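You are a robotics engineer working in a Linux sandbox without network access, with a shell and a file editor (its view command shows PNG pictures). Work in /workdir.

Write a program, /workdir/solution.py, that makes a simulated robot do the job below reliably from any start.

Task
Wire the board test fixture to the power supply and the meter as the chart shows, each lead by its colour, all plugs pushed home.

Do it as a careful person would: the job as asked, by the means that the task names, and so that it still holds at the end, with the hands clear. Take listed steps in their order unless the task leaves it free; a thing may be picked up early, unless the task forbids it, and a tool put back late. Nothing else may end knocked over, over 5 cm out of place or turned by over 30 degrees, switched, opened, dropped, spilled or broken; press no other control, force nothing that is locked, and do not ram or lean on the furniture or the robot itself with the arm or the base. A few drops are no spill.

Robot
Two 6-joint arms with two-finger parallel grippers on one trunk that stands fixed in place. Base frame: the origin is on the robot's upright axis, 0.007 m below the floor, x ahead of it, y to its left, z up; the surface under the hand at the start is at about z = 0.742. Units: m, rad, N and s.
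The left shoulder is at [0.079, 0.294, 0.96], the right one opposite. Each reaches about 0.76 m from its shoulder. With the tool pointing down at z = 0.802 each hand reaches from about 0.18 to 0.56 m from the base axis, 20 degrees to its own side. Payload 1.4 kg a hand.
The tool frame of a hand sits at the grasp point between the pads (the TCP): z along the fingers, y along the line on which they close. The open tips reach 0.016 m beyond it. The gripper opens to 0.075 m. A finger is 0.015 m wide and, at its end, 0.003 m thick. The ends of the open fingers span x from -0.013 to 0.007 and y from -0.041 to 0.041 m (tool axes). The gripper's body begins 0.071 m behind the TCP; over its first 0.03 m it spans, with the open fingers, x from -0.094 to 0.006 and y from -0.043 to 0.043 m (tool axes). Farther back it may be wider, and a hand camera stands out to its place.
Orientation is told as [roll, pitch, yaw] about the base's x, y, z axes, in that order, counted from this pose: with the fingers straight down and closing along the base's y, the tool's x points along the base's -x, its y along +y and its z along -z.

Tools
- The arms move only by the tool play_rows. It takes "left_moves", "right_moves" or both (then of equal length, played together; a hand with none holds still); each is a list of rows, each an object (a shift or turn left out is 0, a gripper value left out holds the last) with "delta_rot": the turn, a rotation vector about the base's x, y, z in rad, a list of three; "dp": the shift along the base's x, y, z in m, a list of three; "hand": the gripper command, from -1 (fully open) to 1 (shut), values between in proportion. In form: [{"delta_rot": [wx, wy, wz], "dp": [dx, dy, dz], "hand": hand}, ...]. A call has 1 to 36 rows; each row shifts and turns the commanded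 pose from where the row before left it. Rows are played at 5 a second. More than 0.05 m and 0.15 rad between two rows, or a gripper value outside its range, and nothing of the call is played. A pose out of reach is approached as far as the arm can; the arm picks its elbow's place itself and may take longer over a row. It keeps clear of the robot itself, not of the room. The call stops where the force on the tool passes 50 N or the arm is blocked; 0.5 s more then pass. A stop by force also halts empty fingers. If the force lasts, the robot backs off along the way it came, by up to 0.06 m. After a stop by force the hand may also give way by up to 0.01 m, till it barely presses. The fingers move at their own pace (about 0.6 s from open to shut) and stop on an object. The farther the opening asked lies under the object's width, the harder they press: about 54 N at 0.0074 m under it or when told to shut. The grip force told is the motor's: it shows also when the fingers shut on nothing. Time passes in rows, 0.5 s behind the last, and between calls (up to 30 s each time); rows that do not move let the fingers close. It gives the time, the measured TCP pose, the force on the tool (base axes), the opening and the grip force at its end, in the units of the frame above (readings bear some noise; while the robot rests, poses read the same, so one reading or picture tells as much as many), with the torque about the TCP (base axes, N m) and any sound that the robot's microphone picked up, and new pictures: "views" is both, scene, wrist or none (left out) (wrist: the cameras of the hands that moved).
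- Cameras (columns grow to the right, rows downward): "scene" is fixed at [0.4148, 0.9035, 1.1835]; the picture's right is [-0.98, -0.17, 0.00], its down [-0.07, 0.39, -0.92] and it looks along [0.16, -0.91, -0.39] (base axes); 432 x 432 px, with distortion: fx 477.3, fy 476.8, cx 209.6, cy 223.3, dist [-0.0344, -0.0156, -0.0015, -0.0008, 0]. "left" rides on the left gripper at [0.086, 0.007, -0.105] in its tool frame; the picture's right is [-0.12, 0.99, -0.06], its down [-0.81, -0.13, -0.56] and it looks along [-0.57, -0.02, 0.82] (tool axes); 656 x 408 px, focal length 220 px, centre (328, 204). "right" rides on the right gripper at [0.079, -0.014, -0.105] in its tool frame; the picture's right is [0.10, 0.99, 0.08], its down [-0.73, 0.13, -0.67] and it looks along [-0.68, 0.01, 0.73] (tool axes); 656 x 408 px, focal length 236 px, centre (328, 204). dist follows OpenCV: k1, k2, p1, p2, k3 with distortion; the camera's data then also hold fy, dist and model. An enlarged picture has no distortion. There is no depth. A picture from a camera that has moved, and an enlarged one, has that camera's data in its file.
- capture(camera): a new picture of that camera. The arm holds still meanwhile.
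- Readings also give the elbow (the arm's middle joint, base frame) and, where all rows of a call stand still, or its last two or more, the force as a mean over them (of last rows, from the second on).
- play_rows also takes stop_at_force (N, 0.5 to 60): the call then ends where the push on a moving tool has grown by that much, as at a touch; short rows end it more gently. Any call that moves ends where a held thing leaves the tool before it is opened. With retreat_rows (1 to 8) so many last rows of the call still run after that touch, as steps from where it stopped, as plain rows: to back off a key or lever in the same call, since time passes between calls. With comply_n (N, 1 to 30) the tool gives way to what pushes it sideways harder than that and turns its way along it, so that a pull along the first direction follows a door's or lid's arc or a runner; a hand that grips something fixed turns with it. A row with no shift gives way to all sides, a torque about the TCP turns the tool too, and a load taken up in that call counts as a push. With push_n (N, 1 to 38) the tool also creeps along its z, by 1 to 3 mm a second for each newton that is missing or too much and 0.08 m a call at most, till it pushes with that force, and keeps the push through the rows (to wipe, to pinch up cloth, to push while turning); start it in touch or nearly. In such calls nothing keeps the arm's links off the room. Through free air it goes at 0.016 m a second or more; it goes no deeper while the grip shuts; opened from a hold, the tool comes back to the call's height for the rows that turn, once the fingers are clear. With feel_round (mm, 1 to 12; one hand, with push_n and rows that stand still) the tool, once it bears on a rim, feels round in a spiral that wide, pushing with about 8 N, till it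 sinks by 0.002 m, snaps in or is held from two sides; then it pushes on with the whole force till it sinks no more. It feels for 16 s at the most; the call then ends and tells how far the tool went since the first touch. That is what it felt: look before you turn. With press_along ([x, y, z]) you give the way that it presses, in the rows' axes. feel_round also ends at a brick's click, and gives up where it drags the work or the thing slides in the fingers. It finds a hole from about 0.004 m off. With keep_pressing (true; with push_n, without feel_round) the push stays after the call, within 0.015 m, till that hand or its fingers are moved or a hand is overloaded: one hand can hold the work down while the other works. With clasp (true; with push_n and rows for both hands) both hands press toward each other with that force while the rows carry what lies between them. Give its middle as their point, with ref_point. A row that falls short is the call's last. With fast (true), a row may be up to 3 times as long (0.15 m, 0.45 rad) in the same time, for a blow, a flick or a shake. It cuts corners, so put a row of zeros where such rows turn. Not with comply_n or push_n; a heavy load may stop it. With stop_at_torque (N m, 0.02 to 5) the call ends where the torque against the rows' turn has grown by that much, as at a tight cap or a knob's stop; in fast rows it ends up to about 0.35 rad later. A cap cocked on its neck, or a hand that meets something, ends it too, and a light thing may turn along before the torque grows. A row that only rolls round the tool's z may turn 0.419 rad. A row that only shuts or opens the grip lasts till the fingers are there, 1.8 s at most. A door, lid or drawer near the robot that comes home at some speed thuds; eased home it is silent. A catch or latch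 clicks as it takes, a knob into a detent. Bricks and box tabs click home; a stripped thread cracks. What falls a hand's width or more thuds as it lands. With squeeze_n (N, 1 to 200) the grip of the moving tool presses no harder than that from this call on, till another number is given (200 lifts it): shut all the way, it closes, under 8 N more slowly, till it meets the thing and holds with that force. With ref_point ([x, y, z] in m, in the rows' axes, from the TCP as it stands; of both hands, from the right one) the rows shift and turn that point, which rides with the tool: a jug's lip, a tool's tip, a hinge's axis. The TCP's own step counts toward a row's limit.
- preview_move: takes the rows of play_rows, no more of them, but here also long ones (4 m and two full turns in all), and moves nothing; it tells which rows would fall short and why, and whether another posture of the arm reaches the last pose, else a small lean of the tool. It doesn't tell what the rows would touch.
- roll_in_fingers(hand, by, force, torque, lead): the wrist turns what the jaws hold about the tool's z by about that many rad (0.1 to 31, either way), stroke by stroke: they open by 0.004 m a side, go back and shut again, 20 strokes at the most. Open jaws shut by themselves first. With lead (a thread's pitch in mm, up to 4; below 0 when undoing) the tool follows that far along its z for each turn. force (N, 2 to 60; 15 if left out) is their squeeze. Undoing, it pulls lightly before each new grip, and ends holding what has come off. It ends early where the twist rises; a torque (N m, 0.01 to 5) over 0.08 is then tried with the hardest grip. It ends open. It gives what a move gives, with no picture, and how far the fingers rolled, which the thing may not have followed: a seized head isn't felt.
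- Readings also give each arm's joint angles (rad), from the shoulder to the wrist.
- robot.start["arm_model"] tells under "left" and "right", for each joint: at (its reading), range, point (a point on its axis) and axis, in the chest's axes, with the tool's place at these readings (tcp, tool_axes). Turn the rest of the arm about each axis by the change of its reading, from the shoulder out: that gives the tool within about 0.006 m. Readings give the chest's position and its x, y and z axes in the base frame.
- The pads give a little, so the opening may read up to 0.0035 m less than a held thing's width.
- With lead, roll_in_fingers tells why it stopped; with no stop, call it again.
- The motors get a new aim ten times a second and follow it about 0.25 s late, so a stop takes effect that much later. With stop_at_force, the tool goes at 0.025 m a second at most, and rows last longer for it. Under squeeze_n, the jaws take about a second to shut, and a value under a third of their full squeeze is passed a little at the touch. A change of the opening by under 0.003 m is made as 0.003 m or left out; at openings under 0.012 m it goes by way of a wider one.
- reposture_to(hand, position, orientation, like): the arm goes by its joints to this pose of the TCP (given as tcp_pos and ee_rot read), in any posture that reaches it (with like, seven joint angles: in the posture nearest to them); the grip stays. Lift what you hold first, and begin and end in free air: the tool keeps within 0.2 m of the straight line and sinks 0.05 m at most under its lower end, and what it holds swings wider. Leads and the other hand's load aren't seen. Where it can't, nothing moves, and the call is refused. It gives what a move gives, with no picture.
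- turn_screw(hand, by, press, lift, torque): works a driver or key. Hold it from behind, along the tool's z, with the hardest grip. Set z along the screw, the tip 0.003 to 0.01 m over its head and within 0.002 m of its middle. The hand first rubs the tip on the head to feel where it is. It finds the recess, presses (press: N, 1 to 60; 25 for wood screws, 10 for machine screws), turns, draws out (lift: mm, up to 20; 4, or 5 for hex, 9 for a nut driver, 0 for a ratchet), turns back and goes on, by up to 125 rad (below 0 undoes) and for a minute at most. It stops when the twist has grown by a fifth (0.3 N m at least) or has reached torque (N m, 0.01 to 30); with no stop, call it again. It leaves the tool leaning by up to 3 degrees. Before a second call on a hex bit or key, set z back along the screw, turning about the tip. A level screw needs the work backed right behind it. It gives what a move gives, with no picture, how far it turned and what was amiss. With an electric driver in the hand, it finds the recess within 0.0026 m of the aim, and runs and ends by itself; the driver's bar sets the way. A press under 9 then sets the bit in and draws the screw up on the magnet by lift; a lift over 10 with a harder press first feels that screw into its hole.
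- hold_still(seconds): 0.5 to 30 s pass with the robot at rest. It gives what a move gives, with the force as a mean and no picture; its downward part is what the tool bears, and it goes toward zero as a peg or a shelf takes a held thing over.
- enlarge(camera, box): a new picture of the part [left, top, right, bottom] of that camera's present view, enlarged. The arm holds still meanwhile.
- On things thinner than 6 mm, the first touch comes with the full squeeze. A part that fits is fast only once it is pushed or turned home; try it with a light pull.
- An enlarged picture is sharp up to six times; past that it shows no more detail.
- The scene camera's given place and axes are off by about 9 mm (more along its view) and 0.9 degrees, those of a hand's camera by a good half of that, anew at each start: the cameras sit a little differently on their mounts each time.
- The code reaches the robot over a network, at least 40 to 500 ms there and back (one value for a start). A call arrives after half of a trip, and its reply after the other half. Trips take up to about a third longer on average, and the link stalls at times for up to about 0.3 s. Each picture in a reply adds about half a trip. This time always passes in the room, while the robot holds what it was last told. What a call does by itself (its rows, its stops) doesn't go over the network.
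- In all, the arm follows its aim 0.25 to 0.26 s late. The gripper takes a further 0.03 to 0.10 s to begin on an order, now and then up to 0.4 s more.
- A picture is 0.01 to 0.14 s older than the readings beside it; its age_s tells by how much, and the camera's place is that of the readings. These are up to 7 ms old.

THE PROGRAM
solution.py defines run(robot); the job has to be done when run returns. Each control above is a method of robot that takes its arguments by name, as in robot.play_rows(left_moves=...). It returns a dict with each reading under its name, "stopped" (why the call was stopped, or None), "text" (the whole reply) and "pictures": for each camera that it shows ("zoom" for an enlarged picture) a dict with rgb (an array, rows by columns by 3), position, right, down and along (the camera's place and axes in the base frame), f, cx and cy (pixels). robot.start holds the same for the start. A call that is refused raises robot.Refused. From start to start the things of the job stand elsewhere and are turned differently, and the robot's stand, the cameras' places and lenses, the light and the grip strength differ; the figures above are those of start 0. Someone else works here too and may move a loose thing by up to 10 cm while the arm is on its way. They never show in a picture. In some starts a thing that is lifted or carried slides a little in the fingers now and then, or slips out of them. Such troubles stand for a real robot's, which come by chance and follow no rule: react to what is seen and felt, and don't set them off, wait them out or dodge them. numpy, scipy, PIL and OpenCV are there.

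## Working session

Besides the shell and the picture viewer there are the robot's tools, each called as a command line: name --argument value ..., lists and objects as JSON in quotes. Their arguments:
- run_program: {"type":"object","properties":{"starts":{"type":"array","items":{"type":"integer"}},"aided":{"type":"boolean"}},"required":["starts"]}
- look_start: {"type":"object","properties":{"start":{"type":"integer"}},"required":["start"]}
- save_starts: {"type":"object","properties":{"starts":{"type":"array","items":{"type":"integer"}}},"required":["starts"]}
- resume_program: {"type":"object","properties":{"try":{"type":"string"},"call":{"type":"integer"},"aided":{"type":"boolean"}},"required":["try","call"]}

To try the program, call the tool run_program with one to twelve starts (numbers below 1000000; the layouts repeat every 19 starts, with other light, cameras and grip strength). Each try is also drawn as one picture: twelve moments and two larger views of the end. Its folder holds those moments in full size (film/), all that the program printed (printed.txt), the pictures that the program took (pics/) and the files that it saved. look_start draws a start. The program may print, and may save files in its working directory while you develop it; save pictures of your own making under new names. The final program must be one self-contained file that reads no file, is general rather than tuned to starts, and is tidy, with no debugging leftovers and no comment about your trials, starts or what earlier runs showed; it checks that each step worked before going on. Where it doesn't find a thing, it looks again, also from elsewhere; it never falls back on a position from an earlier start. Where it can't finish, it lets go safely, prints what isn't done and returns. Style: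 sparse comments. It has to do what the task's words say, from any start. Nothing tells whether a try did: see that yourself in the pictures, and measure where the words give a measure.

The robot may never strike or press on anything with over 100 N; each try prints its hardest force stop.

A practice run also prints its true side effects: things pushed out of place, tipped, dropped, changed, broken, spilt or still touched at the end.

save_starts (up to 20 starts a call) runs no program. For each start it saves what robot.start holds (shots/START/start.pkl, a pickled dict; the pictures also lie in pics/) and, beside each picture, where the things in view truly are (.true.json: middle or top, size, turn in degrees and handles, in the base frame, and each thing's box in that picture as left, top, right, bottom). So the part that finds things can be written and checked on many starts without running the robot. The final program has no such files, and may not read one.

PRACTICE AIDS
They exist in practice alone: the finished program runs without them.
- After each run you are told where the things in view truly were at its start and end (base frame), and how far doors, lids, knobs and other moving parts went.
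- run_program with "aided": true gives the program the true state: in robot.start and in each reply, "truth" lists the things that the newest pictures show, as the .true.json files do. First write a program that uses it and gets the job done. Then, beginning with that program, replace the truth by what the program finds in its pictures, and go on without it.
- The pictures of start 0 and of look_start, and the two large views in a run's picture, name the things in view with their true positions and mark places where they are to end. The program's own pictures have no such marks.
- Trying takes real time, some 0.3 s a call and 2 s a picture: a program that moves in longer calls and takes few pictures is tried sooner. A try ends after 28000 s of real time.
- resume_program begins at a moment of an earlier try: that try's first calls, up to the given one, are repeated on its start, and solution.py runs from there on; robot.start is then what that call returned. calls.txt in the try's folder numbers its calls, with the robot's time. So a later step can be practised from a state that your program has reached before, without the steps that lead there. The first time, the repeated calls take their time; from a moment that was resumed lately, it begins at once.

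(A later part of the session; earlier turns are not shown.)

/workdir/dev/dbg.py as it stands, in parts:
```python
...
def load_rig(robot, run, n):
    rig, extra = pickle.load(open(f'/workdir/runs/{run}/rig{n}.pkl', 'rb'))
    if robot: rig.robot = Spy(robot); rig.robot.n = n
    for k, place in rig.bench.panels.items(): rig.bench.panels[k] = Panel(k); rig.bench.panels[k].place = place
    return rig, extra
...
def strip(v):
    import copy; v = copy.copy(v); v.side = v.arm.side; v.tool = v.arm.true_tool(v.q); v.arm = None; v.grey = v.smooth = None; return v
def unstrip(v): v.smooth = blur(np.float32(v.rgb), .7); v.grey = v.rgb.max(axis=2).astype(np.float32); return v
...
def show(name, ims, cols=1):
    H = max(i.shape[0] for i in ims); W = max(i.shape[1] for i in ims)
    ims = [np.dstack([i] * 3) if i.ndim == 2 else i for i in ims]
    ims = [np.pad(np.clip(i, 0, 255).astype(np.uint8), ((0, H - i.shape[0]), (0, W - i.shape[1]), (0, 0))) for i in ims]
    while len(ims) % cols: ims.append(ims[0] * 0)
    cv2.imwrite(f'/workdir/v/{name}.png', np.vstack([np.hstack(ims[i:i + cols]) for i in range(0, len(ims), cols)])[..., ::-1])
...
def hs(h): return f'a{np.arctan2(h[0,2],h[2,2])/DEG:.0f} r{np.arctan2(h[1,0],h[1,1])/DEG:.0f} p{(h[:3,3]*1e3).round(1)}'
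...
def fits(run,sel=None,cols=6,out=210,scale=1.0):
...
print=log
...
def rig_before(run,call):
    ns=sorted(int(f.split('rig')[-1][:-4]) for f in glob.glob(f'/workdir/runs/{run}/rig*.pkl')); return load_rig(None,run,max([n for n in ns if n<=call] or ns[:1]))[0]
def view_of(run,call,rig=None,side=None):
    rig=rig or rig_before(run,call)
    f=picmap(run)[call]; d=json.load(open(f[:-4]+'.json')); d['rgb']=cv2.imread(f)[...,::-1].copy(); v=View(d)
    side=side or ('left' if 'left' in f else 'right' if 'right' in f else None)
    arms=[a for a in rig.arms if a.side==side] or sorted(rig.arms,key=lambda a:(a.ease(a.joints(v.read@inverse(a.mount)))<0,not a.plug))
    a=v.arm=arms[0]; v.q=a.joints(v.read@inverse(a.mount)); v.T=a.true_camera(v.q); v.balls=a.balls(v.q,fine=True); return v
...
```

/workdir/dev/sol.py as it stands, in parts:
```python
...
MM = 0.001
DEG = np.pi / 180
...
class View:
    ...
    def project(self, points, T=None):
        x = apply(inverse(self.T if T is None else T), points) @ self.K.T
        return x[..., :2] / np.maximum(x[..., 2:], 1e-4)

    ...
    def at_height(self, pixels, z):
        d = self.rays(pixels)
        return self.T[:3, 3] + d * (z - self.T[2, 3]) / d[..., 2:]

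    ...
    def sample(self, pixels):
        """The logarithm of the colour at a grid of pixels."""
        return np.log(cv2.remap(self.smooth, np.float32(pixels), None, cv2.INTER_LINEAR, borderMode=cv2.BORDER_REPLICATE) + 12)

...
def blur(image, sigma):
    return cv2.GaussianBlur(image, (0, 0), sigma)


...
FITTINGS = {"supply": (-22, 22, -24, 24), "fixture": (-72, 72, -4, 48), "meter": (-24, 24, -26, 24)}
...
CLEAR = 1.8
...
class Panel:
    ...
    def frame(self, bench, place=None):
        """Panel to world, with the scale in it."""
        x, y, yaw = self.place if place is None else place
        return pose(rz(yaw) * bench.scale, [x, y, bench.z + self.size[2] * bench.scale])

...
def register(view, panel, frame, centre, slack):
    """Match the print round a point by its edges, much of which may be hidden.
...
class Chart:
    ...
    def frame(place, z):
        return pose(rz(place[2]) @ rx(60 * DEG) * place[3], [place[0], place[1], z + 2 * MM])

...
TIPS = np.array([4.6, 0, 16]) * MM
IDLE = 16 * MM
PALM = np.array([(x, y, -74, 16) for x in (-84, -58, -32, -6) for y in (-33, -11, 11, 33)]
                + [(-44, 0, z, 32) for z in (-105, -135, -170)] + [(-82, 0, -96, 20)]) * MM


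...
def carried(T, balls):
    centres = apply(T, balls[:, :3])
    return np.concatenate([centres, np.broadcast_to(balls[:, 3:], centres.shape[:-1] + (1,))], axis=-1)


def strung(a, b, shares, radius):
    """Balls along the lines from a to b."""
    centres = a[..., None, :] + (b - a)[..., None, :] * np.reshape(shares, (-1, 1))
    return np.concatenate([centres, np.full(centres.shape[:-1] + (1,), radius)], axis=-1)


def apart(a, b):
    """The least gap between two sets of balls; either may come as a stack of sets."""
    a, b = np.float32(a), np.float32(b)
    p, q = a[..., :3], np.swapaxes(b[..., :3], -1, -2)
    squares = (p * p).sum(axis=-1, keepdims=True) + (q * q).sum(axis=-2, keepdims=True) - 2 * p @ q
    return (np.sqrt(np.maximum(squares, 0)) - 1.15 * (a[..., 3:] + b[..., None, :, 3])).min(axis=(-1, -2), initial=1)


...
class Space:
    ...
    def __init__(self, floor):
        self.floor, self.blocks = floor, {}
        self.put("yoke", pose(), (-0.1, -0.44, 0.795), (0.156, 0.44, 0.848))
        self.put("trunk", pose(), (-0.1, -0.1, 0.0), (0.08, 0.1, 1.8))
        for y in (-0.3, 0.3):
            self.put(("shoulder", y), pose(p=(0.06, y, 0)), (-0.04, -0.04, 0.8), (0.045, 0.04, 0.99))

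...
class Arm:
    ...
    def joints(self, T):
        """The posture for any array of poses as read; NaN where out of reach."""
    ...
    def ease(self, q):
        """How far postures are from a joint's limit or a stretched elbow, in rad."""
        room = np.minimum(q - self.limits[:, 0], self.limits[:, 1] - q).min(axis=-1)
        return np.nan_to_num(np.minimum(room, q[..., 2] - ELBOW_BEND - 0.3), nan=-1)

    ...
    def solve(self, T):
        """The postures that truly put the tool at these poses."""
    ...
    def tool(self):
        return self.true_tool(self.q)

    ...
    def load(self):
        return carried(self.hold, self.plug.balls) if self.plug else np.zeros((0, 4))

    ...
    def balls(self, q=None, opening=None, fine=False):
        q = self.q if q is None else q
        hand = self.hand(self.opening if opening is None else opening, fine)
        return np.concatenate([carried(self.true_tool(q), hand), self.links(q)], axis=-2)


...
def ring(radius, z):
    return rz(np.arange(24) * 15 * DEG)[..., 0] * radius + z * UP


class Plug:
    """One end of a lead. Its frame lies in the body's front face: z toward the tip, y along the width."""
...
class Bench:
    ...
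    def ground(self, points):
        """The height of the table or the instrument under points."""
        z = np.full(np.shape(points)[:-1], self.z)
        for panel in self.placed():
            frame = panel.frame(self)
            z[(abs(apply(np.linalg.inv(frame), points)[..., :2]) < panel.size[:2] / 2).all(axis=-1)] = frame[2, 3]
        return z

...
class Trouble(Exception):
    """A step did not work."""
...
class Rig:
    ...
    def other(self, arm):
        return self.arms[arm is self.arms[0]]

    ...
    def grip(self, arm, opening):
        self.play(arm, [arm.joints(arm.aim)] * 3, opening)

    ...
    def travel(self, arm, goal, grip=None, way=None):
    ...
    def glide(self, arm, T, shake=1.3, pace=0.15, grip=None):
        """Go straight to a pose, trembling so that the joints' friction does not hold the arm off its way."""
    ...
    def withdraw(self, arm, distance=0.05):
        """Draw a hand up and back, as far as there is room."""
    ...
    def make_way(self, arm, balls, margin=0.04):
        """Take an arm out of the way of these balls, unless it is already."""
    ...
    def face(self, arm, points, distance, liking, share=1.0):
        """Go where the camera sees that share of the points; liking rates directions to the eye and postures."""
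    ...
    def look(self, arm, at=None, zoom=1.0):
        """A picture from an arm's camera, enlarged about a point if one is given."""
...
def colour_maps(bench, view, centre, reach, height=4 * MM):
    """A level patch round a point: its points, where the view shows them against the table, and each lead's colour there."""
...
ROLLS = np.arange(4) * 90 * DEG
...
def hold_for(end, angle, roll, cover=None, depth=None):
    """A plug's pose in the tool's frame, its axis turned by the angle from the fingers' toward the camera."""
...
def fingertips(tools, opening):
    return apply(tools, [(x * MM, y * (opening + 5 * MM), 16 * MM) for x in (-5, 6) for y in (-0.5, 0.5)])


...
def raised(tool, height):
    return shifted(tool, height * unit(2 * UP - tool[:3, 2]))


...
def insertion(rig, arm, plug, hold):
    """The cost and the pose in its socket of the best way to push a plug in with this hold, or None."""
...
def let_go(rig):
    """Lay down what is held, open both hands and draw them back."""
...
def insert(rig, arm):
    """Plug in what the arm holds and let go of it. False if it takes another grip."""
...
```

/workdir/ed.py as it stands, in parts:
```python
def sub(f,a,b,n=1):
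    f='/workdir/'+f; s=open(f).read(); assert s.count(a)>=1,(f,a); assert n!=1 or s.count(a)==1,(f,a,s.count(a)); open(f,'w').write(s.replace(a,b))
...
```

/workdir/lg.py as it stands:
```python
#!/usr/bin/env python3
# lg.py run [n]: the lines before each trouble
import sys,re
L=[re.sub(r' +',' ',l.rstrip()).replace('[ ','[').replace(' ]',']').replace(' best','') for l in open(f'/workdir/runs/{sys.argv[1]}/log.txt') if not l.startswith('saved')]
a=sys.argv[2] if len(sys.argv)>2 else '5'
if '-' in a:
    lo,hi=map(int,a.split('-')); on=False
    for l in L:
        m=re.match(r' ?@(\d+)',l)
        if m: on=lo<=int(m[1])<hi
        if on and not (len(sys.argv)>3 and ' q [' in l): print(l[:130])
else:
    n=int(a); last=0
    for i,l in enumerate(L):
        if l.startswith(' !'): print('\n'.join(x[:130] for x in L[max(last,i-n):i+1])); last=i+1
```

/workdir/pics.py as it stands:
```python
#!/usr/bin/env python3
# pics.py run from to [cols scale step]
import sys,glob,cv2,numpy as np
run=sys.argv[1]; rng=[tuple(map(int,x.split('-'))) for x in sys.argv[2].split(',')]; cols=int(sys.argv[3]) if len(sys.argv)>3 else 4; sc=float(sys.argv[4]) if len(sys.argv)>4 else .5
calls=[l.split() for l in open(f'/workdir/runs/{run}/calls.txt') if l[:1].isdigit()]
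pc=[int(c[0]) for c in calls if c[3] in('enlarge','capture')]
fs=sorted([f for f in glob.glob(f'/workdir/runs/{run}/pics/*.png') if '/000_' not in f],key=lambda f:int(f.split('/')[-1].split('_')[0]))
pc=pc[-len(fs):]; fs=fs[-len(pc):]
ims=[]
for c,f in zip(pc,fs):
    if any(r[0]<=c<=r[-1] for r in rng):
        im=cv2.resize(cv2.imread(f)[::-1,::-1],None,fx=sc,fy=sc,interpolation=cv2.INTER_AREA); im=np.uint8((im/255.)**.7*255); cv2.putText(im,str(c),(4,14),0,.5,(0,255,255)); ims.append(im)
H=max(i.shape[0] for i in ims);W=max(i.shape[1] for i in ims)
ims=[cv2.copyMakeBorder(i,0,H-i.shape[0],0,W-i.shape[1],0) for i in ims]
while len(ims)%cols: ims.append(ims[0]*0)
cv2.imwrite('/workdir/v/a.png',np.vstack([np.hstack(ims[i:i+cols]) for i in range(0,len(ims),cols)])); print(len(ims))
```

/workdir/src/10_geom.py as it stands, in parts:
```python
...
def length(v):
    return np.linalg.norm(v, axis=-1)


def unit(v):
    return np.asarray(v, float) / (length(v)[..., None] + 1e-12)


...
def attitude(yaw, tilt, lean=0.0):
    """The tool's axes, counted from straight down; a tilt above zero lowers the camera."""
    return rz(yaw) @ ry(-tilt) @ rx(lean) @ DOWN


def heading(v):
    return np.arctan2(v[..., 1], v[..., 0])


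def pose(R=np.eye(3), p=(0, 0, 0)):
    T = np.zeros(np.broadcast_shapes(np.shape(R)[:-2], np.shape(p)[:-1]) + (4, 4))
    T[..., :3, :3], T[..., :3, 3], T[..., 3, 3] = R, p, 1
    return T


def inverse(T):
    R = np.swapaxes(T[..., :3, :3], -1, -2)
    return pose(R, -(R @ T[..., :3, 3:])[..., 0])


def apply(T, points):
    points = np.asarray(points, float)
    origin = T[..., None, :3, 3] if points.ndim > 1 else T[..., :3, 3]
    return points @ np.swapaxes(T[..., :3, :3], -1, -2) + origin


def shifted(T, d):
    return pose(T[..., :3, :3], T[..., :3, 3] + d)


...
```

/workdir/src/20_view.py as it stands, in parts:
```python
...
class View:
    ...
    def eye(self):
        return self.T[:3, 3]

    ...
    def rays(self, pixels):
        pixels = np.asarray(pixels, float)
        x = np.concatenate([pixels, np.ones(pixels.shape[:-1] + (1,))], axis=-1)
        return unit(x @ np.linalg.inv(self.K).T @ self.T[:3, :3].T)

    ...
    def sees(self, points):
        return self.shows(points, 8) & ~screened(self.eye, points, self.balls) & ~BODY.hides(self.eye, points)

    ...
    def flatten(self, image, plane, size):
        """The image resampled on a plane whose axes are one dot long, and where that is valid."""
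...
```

View /workdir/v/a.png

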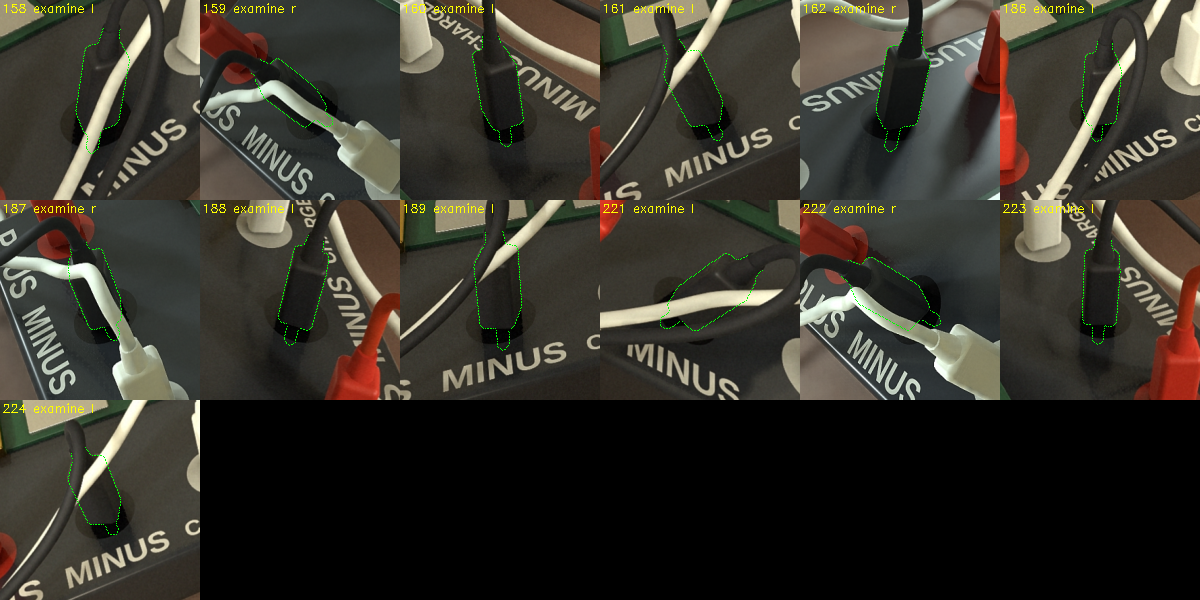

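```bash
cd /workdir; cat src/20_view.py | sed -n 1,82p; cat > /tmp/a.py <<'E'
from dbg import *
ims=[]; data=[]
for run in ['055_start%d'%s for s in (57,58,61,63,64,65,67,70,71,74,79)]:
    cs=[int(l.split()[0]) for l in open(f'/workdir/runs/{run}/times.txt') if 'enlarge' in l and l.strip().endswith('line_up')]
    for c in cs:
        rig=rig_before(run,c); v=view_of(run,c,rig)
        for p in rig.bench.plugs:
            seat=rig.bench.seat(p); pl=seat[:3,3]
            if p.standing or not v.sees(pl+ring(.01,0)).all() or length(v.eye-pl)>.3: continue
            panel=rig.bench.panels[p.socket[0]]
            cl,_,px=register(v,panel,panel.frame(rig.bench),pl,.012)
            if cl<CLEAR: continue
            import copy; w=copy.copy(v); ray=w.rays(px); w.T=pose(w.T[:3,:3],pl-ray*((pl-w.eye)@ray))
            data.append((run,c,p.colour,p.socket,strip(w),seat,rig.bench.scale))
pickle.dump(data,open('/tmp/empty.pkl','wb')); print(len(data))
for col in ('black','red','yellow','white'):
    sel=[d for d in data if d[2]==col]; sel=sel[::max(1,len(sel)//10)][:10]
    for d in sel+[sel[0]]*(10-len(sel)):
        v=unstrip(d[4]); im,_=v.flatten(v.rgb,d[5]@pose(np.eye(3)*.2e-3,(-.012,-.012,0)),(120,120)); ims.append(im)
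show('a',ims,10)
E
cd dev; python3 - < /tmp/a.py
```

```text
# ---------------------------------------------------------------- pictures

class View:
    """A picture with its camera's matrix K, its pose as read and its best known pose T."""

    def __init__(self, picture):
        self.rgb = picture["rgb"]
        self.grey = self.rgb.max(axis=2).astype(np.float32)
        self.smooth = blur(np.float32(self.rgb), 0.7)
        self.size = np.array(self.grey.shape[::-1])
        self.f = picture["f"]
        self.K = np.array([[self.f, 0, picture["cx"] - 0.5], [0, self.f, picture["cy"] - 0.5], [0, 0, 1]])
        axes = np.c_[picture["right"], picture["down"], picture["along"]]
        self.read = pose(Rotation.from_matrix(axes).as_matrix(), picture["position"])
        self.T = self.read
        self.balls = np.zeros((0, 4))

    @property
    def eye(self):
        return self.T[:3, 3]

    def project(self, points, T=None):
        x = apply(inverse(self.T if T is None else T), points) @ self.K.T
        return x[..., :2] / np.maximum(x[..., 2:], 1e-4)

    def rays(self, pixels):
        pixels = np.asarray(pixels, float)
        x = np.concatenate([pixels, np.ones(pixels.shape[:-1] + (1,))], axis=-1)
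        return unit(x @ np.linalg.inv(self.K).T @ self.T[:3, :3].T)

    def at_height(self, pixels, z):
        d = self.rays(pixels)
        return self.T[:3, 3] + d * (z - self.T[2, 3]) / d[..., 2:]

    def shows(self, points, margin=0):
        uv = self.project(points)
        return ((uv >= margin) & (uv <= self.size - 1 - margin)).all(axis=-1)

    def sees(self, points):
        return self.shows(points, 8) & ~screened(self.eye, points, self.balls) & ~BODY.hides(self.eye, points)

    def sample(self, pixels):
        """The logarithm of the colour at a grid of pixels."""
        return np.log(cv2.remap(self.smooth, np.float32(pixels), None, cv2.INTER_LINEAR, borderMode=cv2.BORDER_REPLICATE) + 12)

    def unhidden(self, depth=0.6):
        """The pixels that the robot does not cover, up to that distance."""
        mask = np.ones(self.grey.shape, np.uint8)
        angles = np.linspace(0, 2 * np.pi, 12, endpoint=False)
        for centre, radius in zip(self.balls[:, :3], self.balls[:, 3] * 1.1 + 0.5 * MM):
            ray = centre - self.eye
            if ray @ self.T[:3, 2] > radius + 5 * MM and length(ray) < depth:
                side = unit(np.cross(ray, self.T[:3, 1]))
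                rim = np.outer(np.cos(angles), side) + np.outer(np.sin(angles), np.cross(unit(ray), side))
                cv2.fillConvexPoly(mask, np.int32(self.project(centre + radius * rim).round()), 0)
        return mask

    def homography(self, plane):
        return self.K @ (inverse(self.T) @ plane)[:3, [0, 1, 3]]

    def flatten(self, image, plane, size):
        """The image resampled on a plane whose axes are one dot long, and where that is valid."""
        H = self.homography(plane)
        flags = cv2.WARP_INVERSE_MAP | cv2.INTER_LINEAR
        flat = cv2.warpPerspective(image, H, size, flags=flags, borderMode=cv2.BORDER_REPLICATE)
        valid = cv2.warpPerspective(np.full(self.grey.shape, 255, np.uint8), H, size, flags=flags) == 255
        depth = H[2, 0] * np.arange(size[0]) + H[2, 1] * np.arange(size[1])[:, None] + H[2, 2]
        return flat, valid & (depth > 0.02)


def blur(image, sigma):
    return cv2.GaussianBlur(image, (0, 0), sigma)


def summit(scores):
    """The highest inner score and its place to a fraction of a dot."""
    scores = np.nan_to_num(scores, nan=0, posinf=0, neginf=0)
    _, best, _, (x, y) = cv2.minMaxLoc(scores)
    if not (0 < x < scores.shape[1] - 1 and 0 < y < scores.shape[0] - 1):
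        return 0.0, np.array([x, y], float)
    fine = [0.5 * (a - c) / (a - 2 * b + c - 1e-9) for a, b, c in (scores[y, x - 1:x + 2], scores[y - 1:y + 2, x])]
    return best, np.array([x, y]) + fine
274
```

View /workdir/v/a.png

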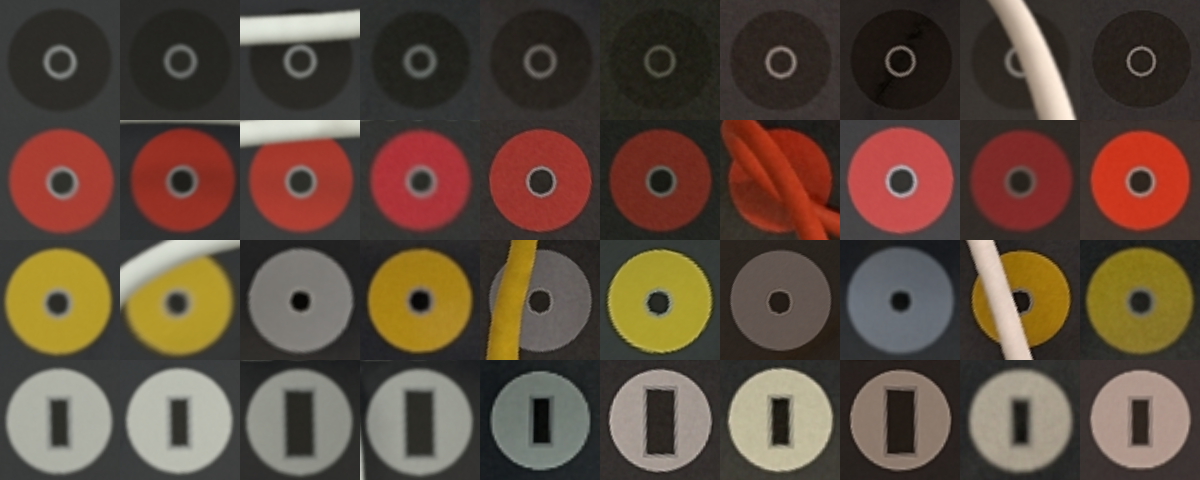

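```bash
cd /workdir; cat > /tmp/a.py <<'E'
from dbg import *
def gaping(view,plug,place):
    radii=np.array([2.4,2.9,3.4] if plug.kind=='banana' else [7.5,8.5])*MM
    rim,hole=(view.sample(view.project(place+np.array([ring(r,0) for r in rs]))).mean(axis=2) for rs in (radii,[.7*MM]))
    return np.percentile(rim.max(axis=0),25)-hole.mean()
import collections
E=collections.defaultdict(list);F=collections.defaultdict(list)
for run,c,col,s,v,seat,sc in pickle.load(open('/tmp/empty.pkl','rb')):
    E[col].append(gaping(unstrip(v),Plug(col,s,sc),seat[:3,3])); v.smooth=v.grey=None
for r in pickle.load(open('/tmp/ex.pkl','rb')):
    name,c,s,vs,T0,T,q=pickle.load(open(f'/workdir/runs/055_start{r[0]}/fit{r[1]:03d}.pkl','rb'))
    if r[7]: F[c].append(gaping(unstrip(vs[0]),Plug(c,s,1),T0[:3,3]))
for c in E: print(c,np.percentile(E[c],[5,15,30,50]).round(2),np.sort(F[c])[-6:].round(2))
E
cd dev; python3 - < /tmp/a.py; cd ..; ./lg.py 055_start58 291-538 x | cut -c1-90 | grep -v hindered
```

```text
white [1.09 1.14 1.21 1.24] [0.37 0.42 0.47 0.53 0.87 1.01]
black [0.09 0.58 0.75 0.8 ] [0.05 0.06 0.07 0.09 0.18 0.2 ]
red [0.05 0.66 0.83 0.89] [0.04 0.04 0.04 0.05 0.08 0.09]
yellow [0.59 0.76 0.82 0.92] [0.08 0.08 0.11 0.11 0.25 0.33]
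@291 t512 y>mVOLTS
 grip 9.2
 @319 right rear a-54 r-180 p[-14.7 -0.3 26.] w 0.0092 cover 13.0
 take 9.6
 @335 left front a135 r-90 p[1.9 -0.3 9.7] w 0.0092 cover 9.4
 take 9.2
 @349 right rear a6 r-1 p[3.1 -0.9 33.1] w 0.0092 cover 16.6
 socket [0.5 0.7] right 4.5
 socket [-1.1 1.8] left 4.6
 socket [-4.4 -1.2] left 4.7
 socket [0.7 1.] right 4.3
 hover [0.8 -0.2 -1.2] [0.0027 0.008 -0.0005]
 7 [-0. -0.5 0.1] [1.4, 0.4, 10.4]
 12 [0.3 -0.8 0.9] [0.5, 0.6, 13.6]
 17 [0.5 -0.7 1.2] [-0.7, -0.1, 19.1]
 after [-0.9 -0.3 -1.]
 snag 0.0
 @391 right rear a7 r-4 p[2.7 -0.1 33.4] w 0.0092 cover 16.8
 socket [2.3 0.8] right 4.2
 socket [0.9 -1.7] left 2.9
 socket [-2.6 -2.8] left 3.9
 socket [0. 0.8] right 5.4
 hover [0.3 0.1 -1.6] [-0.001 -0.0048 -0.0007]
 7 [1.1 -1.1 3.5] [0.5, 0.5, 7.7]
 12 [1.6 -1.7 4.] [-1.8, -0.7, 10.7]
 17 [1.6 -2. 4.5] [-0.3, -0.7, 15.4]
 21 [1.7 -1.9 5.] [-1.3, -0.2, 20.4]
 25 [2. -2.7 5.8] [-0.2, -0.6, 24.4]
 30 [4.7 -2.8 7.5] [1.3, -0.3, 28.8]
 after [2.1 -0.7 3.2]
 take 9.9
 @438 left front a134 r-90 p[2.5 -0.2 9.3] w 0.0096 cover 10.2
 take 9.9
 @451 right rear a8 r-1 p[3.3 -0.5 32.5] w 0.0092 cover 15.9
 socket [2.3 0.5] right 3.6
 socket [-1. 1.7] left 3.8
 socket [-2.4 -1.5] left 4.3
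 socket [2. 0.5] right 4.1
 hover [-0.7 -0.4 -2.1] [0.001 0.0032 -0.0002]
 7 [0.1 -0.3 6.9] [-0.2, -0.9, 4.6]
 12 [0.8 -0.5 9.6] [-1.3, -0.6, 10.2]
 17 [0.7 -0.8 11.8] [0.9, -1.4, 15.7]
 21 [1.1 -1.6 13.3] [0.4, -0.1, 20.3]
 25 [1.4 -1.6 13.6] [-0.7, -1.7, 25.1]
 30 [5.1 -3.1 17.4] [0.0, -1.0, 27.6]
 after [1.5 0.4 10.8]
@484 t816 y>mVOLTS
 socket [1.4 -0.9] right 2.8
 socket [0.2 1.1] right 3.8
 grip 9.2
 ! 499 yellow lead to meter VOLTS: the other hand can't hold the instrument down
@499 t840 y>mVOLTS
 socket [-1.4 -2.3] right 2.3
 socket [-0. -0.3] right 4.2
 grip 9.9
 hover [-0. 0. 11.] [0. 0. 0.]
 7 [0. 0.2 11.7] [0.2, -0.4, 4.7]
 12 [0. -0. 12.4] [-0.4, -0.5, 10.3]
 17 [0.7 -0.6 12.8] [0.1, 0.9, 14.4]
 21 [0.9 0.3 13.4] [0.1, -1.2, 18.4]
 25 [3.4 -0.5 15.] [-0.5, 0.4, 24.1]
 30 [6. -1.7 18.3] [0.4, 0.5, 27.8]
 after [-1.7 3. 12.5]
@526 t887 y>mVOLTS
 socket [1.8 0.7] right 2.2
 socket [2.4 4.] right 2.9
 grip 9.6
 ! 538 yellow lead to meter VOLTS: the other hand can't hold the instrument down
```

```bash
cd /workdir; ./pics.py 055_start58 355-385,395-412,455-530,1197-1212 6 .32
```

```text
36
```

View /workdir/v/a.png

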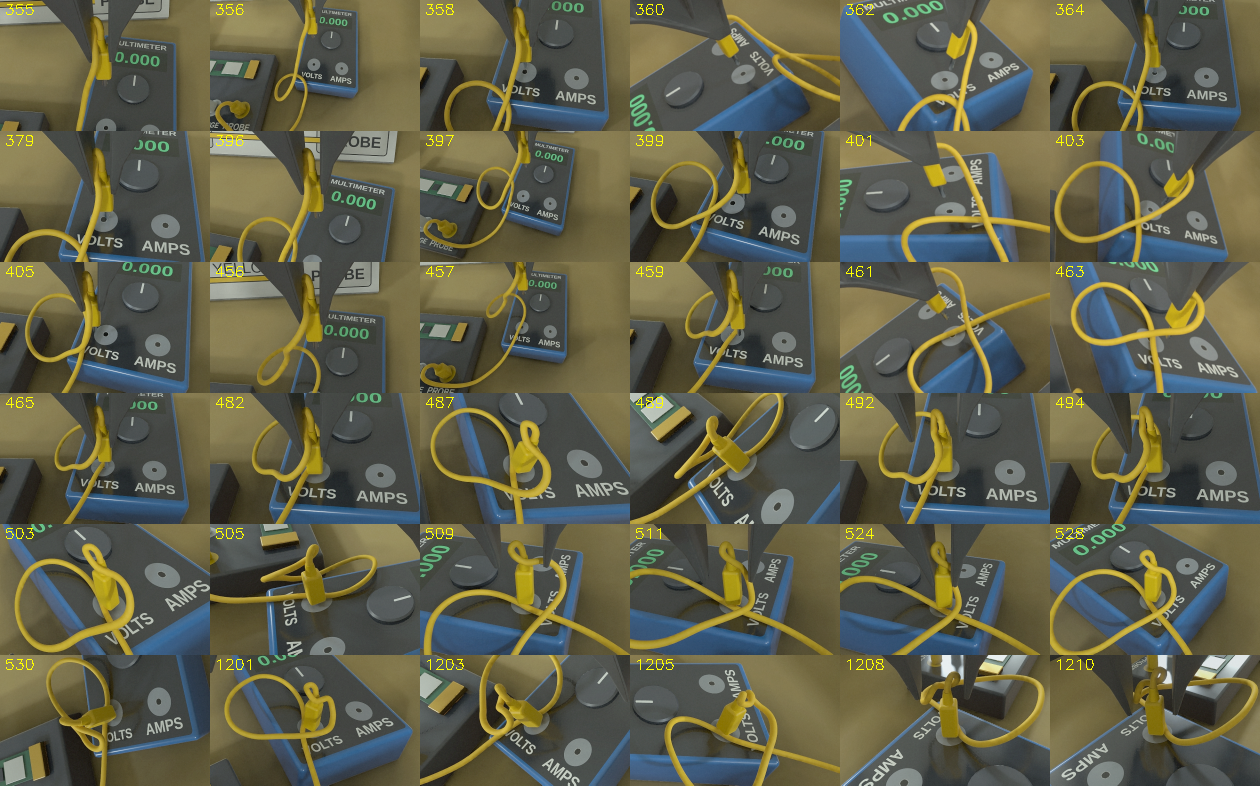

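```bash
cd /workdir; cat > /tmp/a.py <<'E'
from dbg import *
for run,n,sock in (('055_start58',484,('meter','VOLTS')),('055_start64',287,('supply','PLUS')),('055_start74',413,('fixture','MINUS'))):
    rig,_=load_rig(None,run,n); plug=[p for p in rig.bench.plugs if tuple(p.socket)==sock][0]
    holds = [hold_for("rear", angle * DEG, roll) for angle in (8, 18, 28) for roll in ROLLS]
    ways = sorted([(way[0], arm.side, i) for arm in rig.arms for i,hold in enumerate(holds) for way in [insertion(rig, arm, plug, hold)] if way])
    print(run,plug.T[:3,3])
    for c,side,i in ways[:7]:
        holder=rig.arms[side=='right']; arm=rig.other(holder); holder.q=holder.solve(plug.T@inverse(holds[i])); holder.opening=.01
        bench, seat, count, draw = rig.bench, rig.bench.seat(plug), 6000, rig.random.uniform
        places = apply(seat, draw((-0.06, -0.025, 0), (0.06, 0.02, 0), (count, 3)))
        R = attitude(heading(places - arm.shoulder) + draw(-2, 2, count), draw(-1, 0.7, count), draw(-0.8, 0.8, count))
        tools = pose(R, places - R @ TIPS)
        tools[:, 2, 3] += seat[2, 3] - fingertips(tools, 0)[..., 2].min(axis=1)
        on_panel = (bench.ground(places[:, None] + ring(7 * MM, 0)[::3]) > bench.z).all(axis=1)
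        tools = tools[on_panel & (arm.ease(arm.joints(tools)) > 0.2)]
        others = np.vstack([rig.other(arm).balls(), carried(plug.T, plug.balls)])
        gaps = apart(arm.balls(arm.joints(tools), 0), others)
        print('  ',round(c,2),side,hs(holds[i]),'cam',holder.tool[:2,0].round(1),len(tools),(gaps>.006).sum(),gaps.max(initial=-1).round(3),sum(rig.fits(arm,arm.solve(raised(t,.003)),0) for t in tools[gaps>.006][:60]))
print(FITTINGS, {k:(p.size,p.sockets) for k,p in rig.bench.panels.items()}); print(rig.bench.seat(plug), rig.bench.panels['fixture'].frame(rig.bench))
E
cd dev; python3 - < /tmp/a.py; grep -n "def attitude" -A6 ../src/10_geom.py
```

```text
055_start58 [ 0.375  -0.2128  0.773 ]
   0.13 right a8 r0 p[ 2.8  0.  30.1] cam [-1.  0.] 124 2 0.012 0
   0.38 right a18 r0 p[ 6.5  0.  30. ] cam [-1.  0.] 129 3 0.013 1
   0.5 right a8 r-90 p[ 2.8  0.  30.1] cam [0. 1.] 139 0 0.006 0
   0.83 right a18 r-90 p[ 6.5  0.  30. ] cam [0. 1.] 127 0 0.002 0
   0.87 right a8 r90 p[ 2.8  0.  30.1] cam [-0. -1.] 129 0 -0.01 0
   0.97 right a18 r90 p[ 6.5  0.  30. ] cam [-0. -1.] 110 0 -0.007 0
   1.28 right a28 r90 p[10.1  0.  29.1] cam [-0.  -0.9] 133 0 0.006 0
055_start64 [0.3926 0.2519 0.7804]
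   0.1 left a8 r90 p[ 2.8  0.  30.1] cam [-1.   0.2] 156 41 0.05 1
   0.38 left a18 r90 p[ 6.5  0.  30. ] cam [-0.9  0.2] 139 46 0.05 1
   0.38 left a8 r0 p[ 2.8  0.  30.1] cam [0.2 1. ] 143 6 0.039 0
   0.4 left a18 r0 p[ 6.5  0.  30. ] cam [0.2 0.9] 141 17 0.051 0
   0.79 left a8 r180 p[ 2.8  0.  30.1] cam [-0.2 -1. ] 121 15 0.027 2
   0.83 left a18 r180 p[ 6.5  0.  30. ] cam [-0.2 -0.9] 151 4 0.018 1
   0.83 left a28 r0 p[10.1  0.  29.1] cam [0.2 0.9] 152 46 0.053 1
055_start74 [0.2903 0.0704 0.7623]
   0.23 left a8 r90 p[ 2.8  0.  30.1] cam [-0.6  0.7] 1186 38 0.043 0
   0.55 right a8 r90 p[ 2.8  0.  30.1] cam [-0.6  0.7] 2593 95 0.047 1
   0.56 left a18 r0 p[ 6.5  0.  30. ] cam [0.7 0.6] 1205 78 0.043 10
   1.07 left a28 r0 p[10.1  0.  29.1] cam [0.7 0.6] 1183 123 0.053 7
   1.13 right a18 r-90 p[ 6.5  0.  30. ] cam [ 0.6 -0.7] 2608 88 0.044 0
   1.33 right a8 r-90 p[ 2.8  0.  30.1] cam [ 0.6 -0.7] 2555 61 0.039 0
   1.35 right a28 r-90 p[10.1  0.  29.1] cam [ 0.6 -0.7] 2568 119 0.05 0
{'supply': (-22, 22, -24, 24), 'fixture': (-72, 72, -4, 48), 'meter': (-24, 24, -26, 24)} {'supply': (array([0.132 , 0.151 , 0.0491]), {'PLUS': array([-0.04 , -0.046,  0.   ]), 'MINUS': array([ 0.   , -0.046,  0.   ]), 'USB': array([ 0.04 , -0.046,  0.   ])}), 'fixture': (array([0.166, 0.109, 0.03 ]), {'PLUS': array([-0.06 , -0.028,  0.   ]), 'MINUS': array([-0.02 , -0.028,  0.   ]), 'CHARGE': array([ 0.02 , -0.028,  0.   ]), 'PROBE': array([ 0.06 , -0.028,  0.   ])}), 'meter': (array([0.094 , 0.156 , 0.0414]), {'VOLTS': array([-0.022, -0.048,  0.   ]), 'AMPS': array([ 0.022, -0.048,  0.   ])})}
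[[-0.0139  0.9999  0.      0.2903]
 [ 0.9999  0.0139  0.      0.0704]
 [ 0.      0.     -1.      0.76  ]
 [ 0.      0.      0.      1.    ]] [[ 0.0145  1.0411  0.      0.3197]
 [-1.0411  0.0145  0.      0.05  ]
 [ 0.      0.      1.0412  0.76  ]
 [ 0.      0.      0.      1.    ]]
36:def attitude(yaw, tilt, lean=0.0):
37-    """The tool's axes, counted from straight down; a tilt above zero lowers the camera."""
38-    return rz(yaw) @ ry(-tilt) @ rx(lean) @ DOWN
39-
40-
41-def heading(v):
42-    return np.arctan2(v[..., 1], v[..., 0])
```

```bash
cd /workdir; python3 - <<'E'
import json,glob
for s in range(19):
    T={}
    for f in glob.glob(f'shots/{s}/pics/*.true.json')+glob.glob(f'shots/{s}/*.true.json'):
        d=json.load(open(f))
        for t in (d if isinstance(d,list) else d.get('things',[])): T[t['name']]=t
    print(s,*[(k.split()[-1][0],[round(x,2) for x in t['centre'][:2]],round(t['yaw'])) for k,t in sorted(T.items()) if 'lead' not in k and 'plug' not in k and 'chart' not in k])
E
cat src/10_geom.py | grep -A1 "^def"| grep -v "^--"; tail -3 runs/055_start74/calls.txt runs/055_start70/calls.txt runs/055_start67/calls.txt; ls runs/055_start74/rig* runs/055_start70/rig9* | tr '\n' ' ' | sed 's/runs\/055_start//g'; cat dev/e18.py
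```

```text
0 ('m', [0.52, -0.15], -102) ('s', [0.57, 0.22], -86) ('f', [0.53, 0.02], -93)
1 ('m', [0.41, -0.24], -100) ('s', [0.39, 0.12], -88) ('f', [0.35, -0.06], -96)
2 ('m', [0.32, -0.26], -101) ('s', [0.4, 0.12], -88) ('f', [0.36, -0.07], -84)
3 ('m', [0.54, -0.18], -83) ('s', [0.54, 0.18], -88) ('f', [0.51, -0.01], -97)
4 ('m', [0.36, -0.15], -99) ('s', [0.4, 0.21], -99) ('f', [0.33, 0.03], -95)
5 ('m', [0.34, -0.14], -94) ('s', [0.35, 0.19], -95) ('f', [0.32, 0.01], -92)
6 ('m', [0.36, -0.21], -82) ('s', [0.38, 0.13], -91) ('f', [0.34, -0.05], -88)
7 ('m', [0.38, -0.17], -102) ('s', [0.43, 0.21], -95) ('f', [0.37, 0.01], -94)
8 ('m', [0.55, -0.15], -85) ('s', [0.5, 0.2], -79) ('f', [0.49, 0.01], -72)
9 ('m', [0.57, -0.18], -96) ('s', [0.56, 0.18], -104) ('f', [0.49, -0.02], -92)
10 ('m', [0.29, -0.16], -86) ('s', [0.32, 0.2], -91) ('f', [0.33, 0.01], -95)
11 ('m', [0.12, -0.48], -145) ('s', [0.38, -0.23], -164) ('f', [0.21, -0.33], -129)
12 ('m', [0.39, -0.16], -87) ('s', [0.42, 0.2], -89) ('f', [0.4, -0.0], -89)
13 ('m', [0.38, -0.2], -83) ('s', [0.34, 0.16], -90) ('f', [0.34, -0.03], -86)
14 ('m', [0.58, -0.17], -63) ('s', [0.54, 0.19], -92) ('f', [0.53, 0.0], -79) ('p', [0.3, 0.76], -3)
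15 ('m', [0.51, -0.18], -80) ('s', [0.57, 0.19], -83) ('f', [0.51, 0.0], -81)
16 ('m', [0.39, -0.14], -88) ('s', [0.35, 0.22], -100) ('f', [0.35, 0.02], -93) ('p', [0.23, 0.81], -4)
17 ('m', [0.33, -0.12], -84) ('s', [0.38, 0.25], -90) ('f', [0.31, 0.05], -89)
18 ('m', [0.36, -0.16], -97) ('s', [0.37, 0.2], -80) ('f', [0.39, 0.01], -76)
def length(v):
    return np.linalg.norm(v, axis=-1)
def unit(v):
    return np.asarray(v, float) / (length(v)[..., None] + 1e-12)
def turn(v):
    return cv2.Rodrigues(np.array(v, float))[0]
def turns(axis, angles):
    """Rotation matrices about one base axis."""
def rx(angles):
    return turns(0, angles)
def ry(angles):
    return turns(1, angles)
def rz(angles):
    return turns(2, angles)
def attitude(yaw, tilt, lean=0.0):
    """The tool's axes, counted from straight down; a tilt above zero lowers the camera."""
def heading(v):
    return np.arctan2(v[..., 1], v[..., 0])
def pose(R=np.eye(3), p=(0, 0, 0)):
    T = np.zeros(np.broadcast_shapes(np.shape(R)[:-2], np.shape(p)[:-1]) + (4, 4))
def inverse(T):
    R = np.swapaxes(T[..., :3, :3], -1, -2)
def apply(T, points):
    points = np.asarray(points, float)
def shifted(T, d):
    return pose(T[..., :3, :3], T[..., :3, 3] + d)
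def nudged(T, d):
    """T shifted by d[:3] and turned by d[3:] about its own origin, in the outer axes."""
def gap(A, B):
    """The nudge that takes A to B."""
70/rig911.pkl 70/rig959.pkl 74/rig137.pkl 74/rig148.pkl 74/rig175.pkl 74/rig191.pkl 74/rig218.pkl 74/rig234.pkl 74/rig251.pkl 74/rig270.pkl 74/rig314.pkl 74/rig341.pkl 74/rig359.pkl 74/rig413.pkl 74/rig431.pkl 74/rig447.pkl 74/rig46.pkl 74/rig474.pkl 74/rig488.pkl 74/rig506.pkl 74/rig523.pkl 74/rig565.pkl 74/rig589.pkl 74/rig607.pkl 74/rig621.pkl 74/rig65.pkl 74/rig653.pkl 74/rig669.pkl 74/rig684.pkl 74/rig701.pkl 74/rig743.pkl 74/rig769.pkl 74/rig784.pkl 74/rig80.pkl 74/rig847.pkl 74/rig93.pkl import os
CASES_={'55':('052_start55',326,[12,12,17]),'47':('036_start47',927,[21,25,25,25,21,25]),'43':('036_start43',295,[17]),'48':('046_start48',555,[17,21,21,21])}
def run(robot):
    run,n,snaps=CASES_[open('/workdir/dev/which.txt').read().strip()]
    rig,_=load_rig(robot,run,n); rig.bench.snaps=snaps
    if not hasattr(rig.bench,'cords'): rig.bench.cords={c:[] for c in WIRING}
    for p in rig.bench.plugs: p.setbacks=[]; p.balked=False; p.__dict__.setdefault('approaches',[]); p.__dict__.setdefault('tether',.33)
    arm=[a for a in rig.arms if a.plug][0]; plug=arm.plug
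    real=sol.insertion
    def old(rig,arm,plug,hold):
        T=plug.mate.T; plug.mate.T=rig.bench.seat(plug)
        try: return real(rig,arm,plug,hold)
        finally: plug.mate.T=T
    both('yaw old/new',heading((old(rig,arm,plug,arm.hold)[1]@inverse(arm.hold))[:3,0])/DEG,heading((real(rig,arm,plug,arm.hold)[1]@inverse(arm.hold))[:3,0])/DEG)
    sol.insertion=old; d=sol.dangle; sol.dangle=lambda *a:0
    plug_in(rig); sol.insertion=real; sol.dangle=d
    for i in range(5):
        if plug.home: break
        work_on(rig,plug,.12*(i+1))
    examine(rig,plug); both('home',plug.home,len(plug.setbacks)); save_rig(rig)tail: option used in invalid context -- 3
```

```bash
cd /workdir; cp -r src src_old6; cat ed.py; cat > src/90_tidy.py <<'E'
# ---------------------------------------------------------------- leaving the leads free

def edge_views(rig, edge):
    """Pictures that look straight down past points of the yoke's edge, from several places along it."""
    views = []
    for centre in edge[np.int32(np.linspace(0, len(edge), 2 * (len(edge) // 7) + 3)[1::2])]:
        patch = edge[length(edge - centre) < 0.075]
        for aside in (-0.4, 0.05, 0.45):
            slant = unit([-0.04, aside, 1])
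            for arm in sorted(rig.arms, key=lambda arm: abs(length((centre + 0.15 * slant - arm.shoulder)[:2]) - 0.31)):
                rig.make_way(rig.other(arm), strung(centre, centre + slant, (0.1, 0.2, 0.3), 0.06))
                if rig.face(arm, patch, (0.23, 0.36), lambda directions, q: -length((directions - slant) * [3, 1, 0]), 0.8):
                    views.append((rig.look(arm, centre, 1.6), centre))
                    break
    return views


def draped_cords(rig):
    """A plug of each lead that reaches the robot's yoke, with points of its cord near there."""
    bench, front = rig.bench, YOKE[1][0]
    plugs = [plug for plug in bench.plugs[::2] if plug.standing and plug.mate.standing]
    edge = np.array([(front + 0.02, y, YOKE[1][2] - 0.01) for y in np.arange(-0.4, 0.4, 0.02)])
    spans = [length(edge - plug.T[:3, 3]) + length(edge - plug.mate.T[:3, 3]) for plug in plugs]
    edge = edge[np.min(spans + [np.ones(len(edge))], axis=0) < WHOLE_LEAD - 0.09]
    if not len(edge):
        return []
    cells = np.mgrid[front + 0.01:front + 0.06:2 * MM, edge[0, 1]:edge[-1, 1] + MM:2 * MM,
                     YOKE[0][2] - 5 * MM:YOKE[1][2] + 0.035:3 * MM].reshape(3, -1).T
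    least, seen = np.ones((len(plugs), len(cells))), np.zeros(len(cells))
    for view, centre in edge_views(rig, edge):
        points, bare, maps = colour_maps(bench, view, centre, 0.24)
        dots = np.round((view.at_height(view.project(cells), points[0, 0, 2]) - points[0, 0]) / GRID)
        columns, rows, _ = np.int32(np.clip(dots, 0, len(points) - 1)).T
        valid = bare[rows, columns] & (rows == dots[:, 1])
        seen += valid
        for i, plug in enumerate(plugs):
            least[i, valid] = np.minimum(least[i], blur(maps[plug.colour], 2 * MM / GRID)[rows, columns])[valid]
    found = []
    for plug, strength in zip(plugs, least * (seen > 2)):
        nearest = np.argmax(strength * (cells[:, 0] < front + 0.02))
        say("draped", cells[nearest], plug.colour, strength[nearest], seen[nearest])
        if strength[nearest] > 0.15:
            found.append((plug, cells[(strength > 0.6 * strength[nearest]) & (length(cells - cells[nearest]) < 0.055)]))
    return found


def take_down(rig, plug, cord):
    """Grip a cord at one of these points, and let it go lower down and farther from the robot."""
    count, draw, opening = 8000, rig.random.uniform, 0.04
    places = cord[rig.random.integers(len(cord), size=count)] + draw(0, (0.01, 0, 0), (count, 3))
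    ways = draw((0, -0.06, -0.08), (0.05, 0.06, 0), (count, 3))
    R = attitude(np.pi * (np.arange(count) % 2) + draw(-1, 1, count), draw(-0.9, 0.9, count), draw(-0.6, 0.6, count))
    tools = pose(R, places - R @ [-3 * MM, 0, 3 * MM])
    poses = np.array([shifted(tools, 0.04 * UP), tools, shifted(tools, ways / 2), shifted(tools, ways)])
    ends = plug.T[:3, 3], plug.mate.T[:3, 3]
    pull = np.max([length(places + ways - end) - length(places - end) for end in ends], axis=0)
    costs = ways @ [-15, 0, 10] - 3 * abs(ways[:, 1]) - abs(R[:, 1, 1]) + R[:, 2, 2]
    options = [(costs[i], i, arm) for arm in rig.arms
               for i in np.flatnonzero((arm.ease(arm.joints(poses)).min(axis=0) > 0.1) & (pull < 0.01))]
    for _, i, arm in sorted(options, key=lambda option: option[0]):
        q = arm.solve(poses[:, i])
        if arm.ease(q).min() > 0.06 and all(rig.fits(arm, each, opening) for each in q[::-1]):
            rig.make_way(rig.other(arm), arm.balls(q).reshape(-1, 4))
            rig.travel(arm, q[0], opening)
            rig.glide(arm, poses[1, i])
            rig.grip(arm, 0)
            say("take down", arm.opening, arm.side, places[i], ways[i])
            rig.glide(arm, poses[3, i], 0)
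            rig.grip(arm, opening)
            return rig.withdraw(arm, 0.12)
    raise Trouble(f"no hand can get at the {plug.colour} cord")


def tidy(rig):
    """Take any cord off the robot's yoke. Returns the colours of those that seem to stay there."""
    for tries_left in (3, 2, 1, 0):
        let_go(rig)
        draped = draped_cords(rig)
        if not draped or not tries_left:
            return [plug.colour for plug, _ in draped]
        for plug, cord in draped:
            with contextlib.suppress(Trouble):
                take_down(rig, plug, cord)
E
cat > /tmp/p.py <<'E'
import sys; sys.path.insert(0,'/workdir')
from ed import *
sub('38_shape','''        self.put("yoke", pose(), (-0.1, -0.44, 0.795), (0.156, 0.44, 0.848))''','''        self.put("yoke", pose(), *YOKE)''')
sub('38_shape','''IDLE = 16 * MM
''','''IDLE = 16 * MM
# Corners of the plate that carries the robot's shoulders.
YOKE = (-0.1, -0.44, 0.795), (0.156, 0.44, 0.848)
''')
E
python3 /tmp/p.py
```

```text
def sub(f,a,b,n=1):
    f='/workdir/'+f; s=open(f).read(); assert s.count(a)>=1,(f,a); assert n!=1 or s.count(a)==1,(f,a,s.count(a)); open(f,'w').write(s.replace(a,b))
def cut(f,a,b,new):
    """replace from the start of a up to the start of b (None: end)"""
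    f='/workdir/'+f; s=open(f).read(); i=s.index(a); j=len(s) if b is None else s.index(b,i+1); open(f,'w').write(s[:i]+new+s[j:])Traceback (most recent call last):
  File "/tmp/p.py", line 3, in <module>
    sub('38_shape','''        self.put("yoke", pose(), (-0.1, -0.44, 0.795), (0.156, 0.44, 0.848))''','''        self.put("yoke", pose(), *YOKE)''')
    ~~~^^^^^^^^^^^^^^^^^^^^^^^^^^^^^^^^^^^^^^^^^^^^^^^^^^^^^^^^^^^^^^^^^^^^^^^^^^^^^^^^^^^^^^^^^^^^^^^^^^^^^^^^^^^^^^^^^^^^^^^^^^^^^^^^^^^^^^^^^^^^^
  File "/workdir/ed.py", line 2, in sub
    f='/workdir/'+f; s=open(f).read(); assert s.count(a)>=1,(f,a); assert n!=1 or s.count(a)==1,(f,a,s.count(a)); open(f,'w').write(s.replace(a,b))
                       ~~~~^^^
FileNotFoundError: [Errno 2] No such file or directory: '/workdir/38_shape'
```

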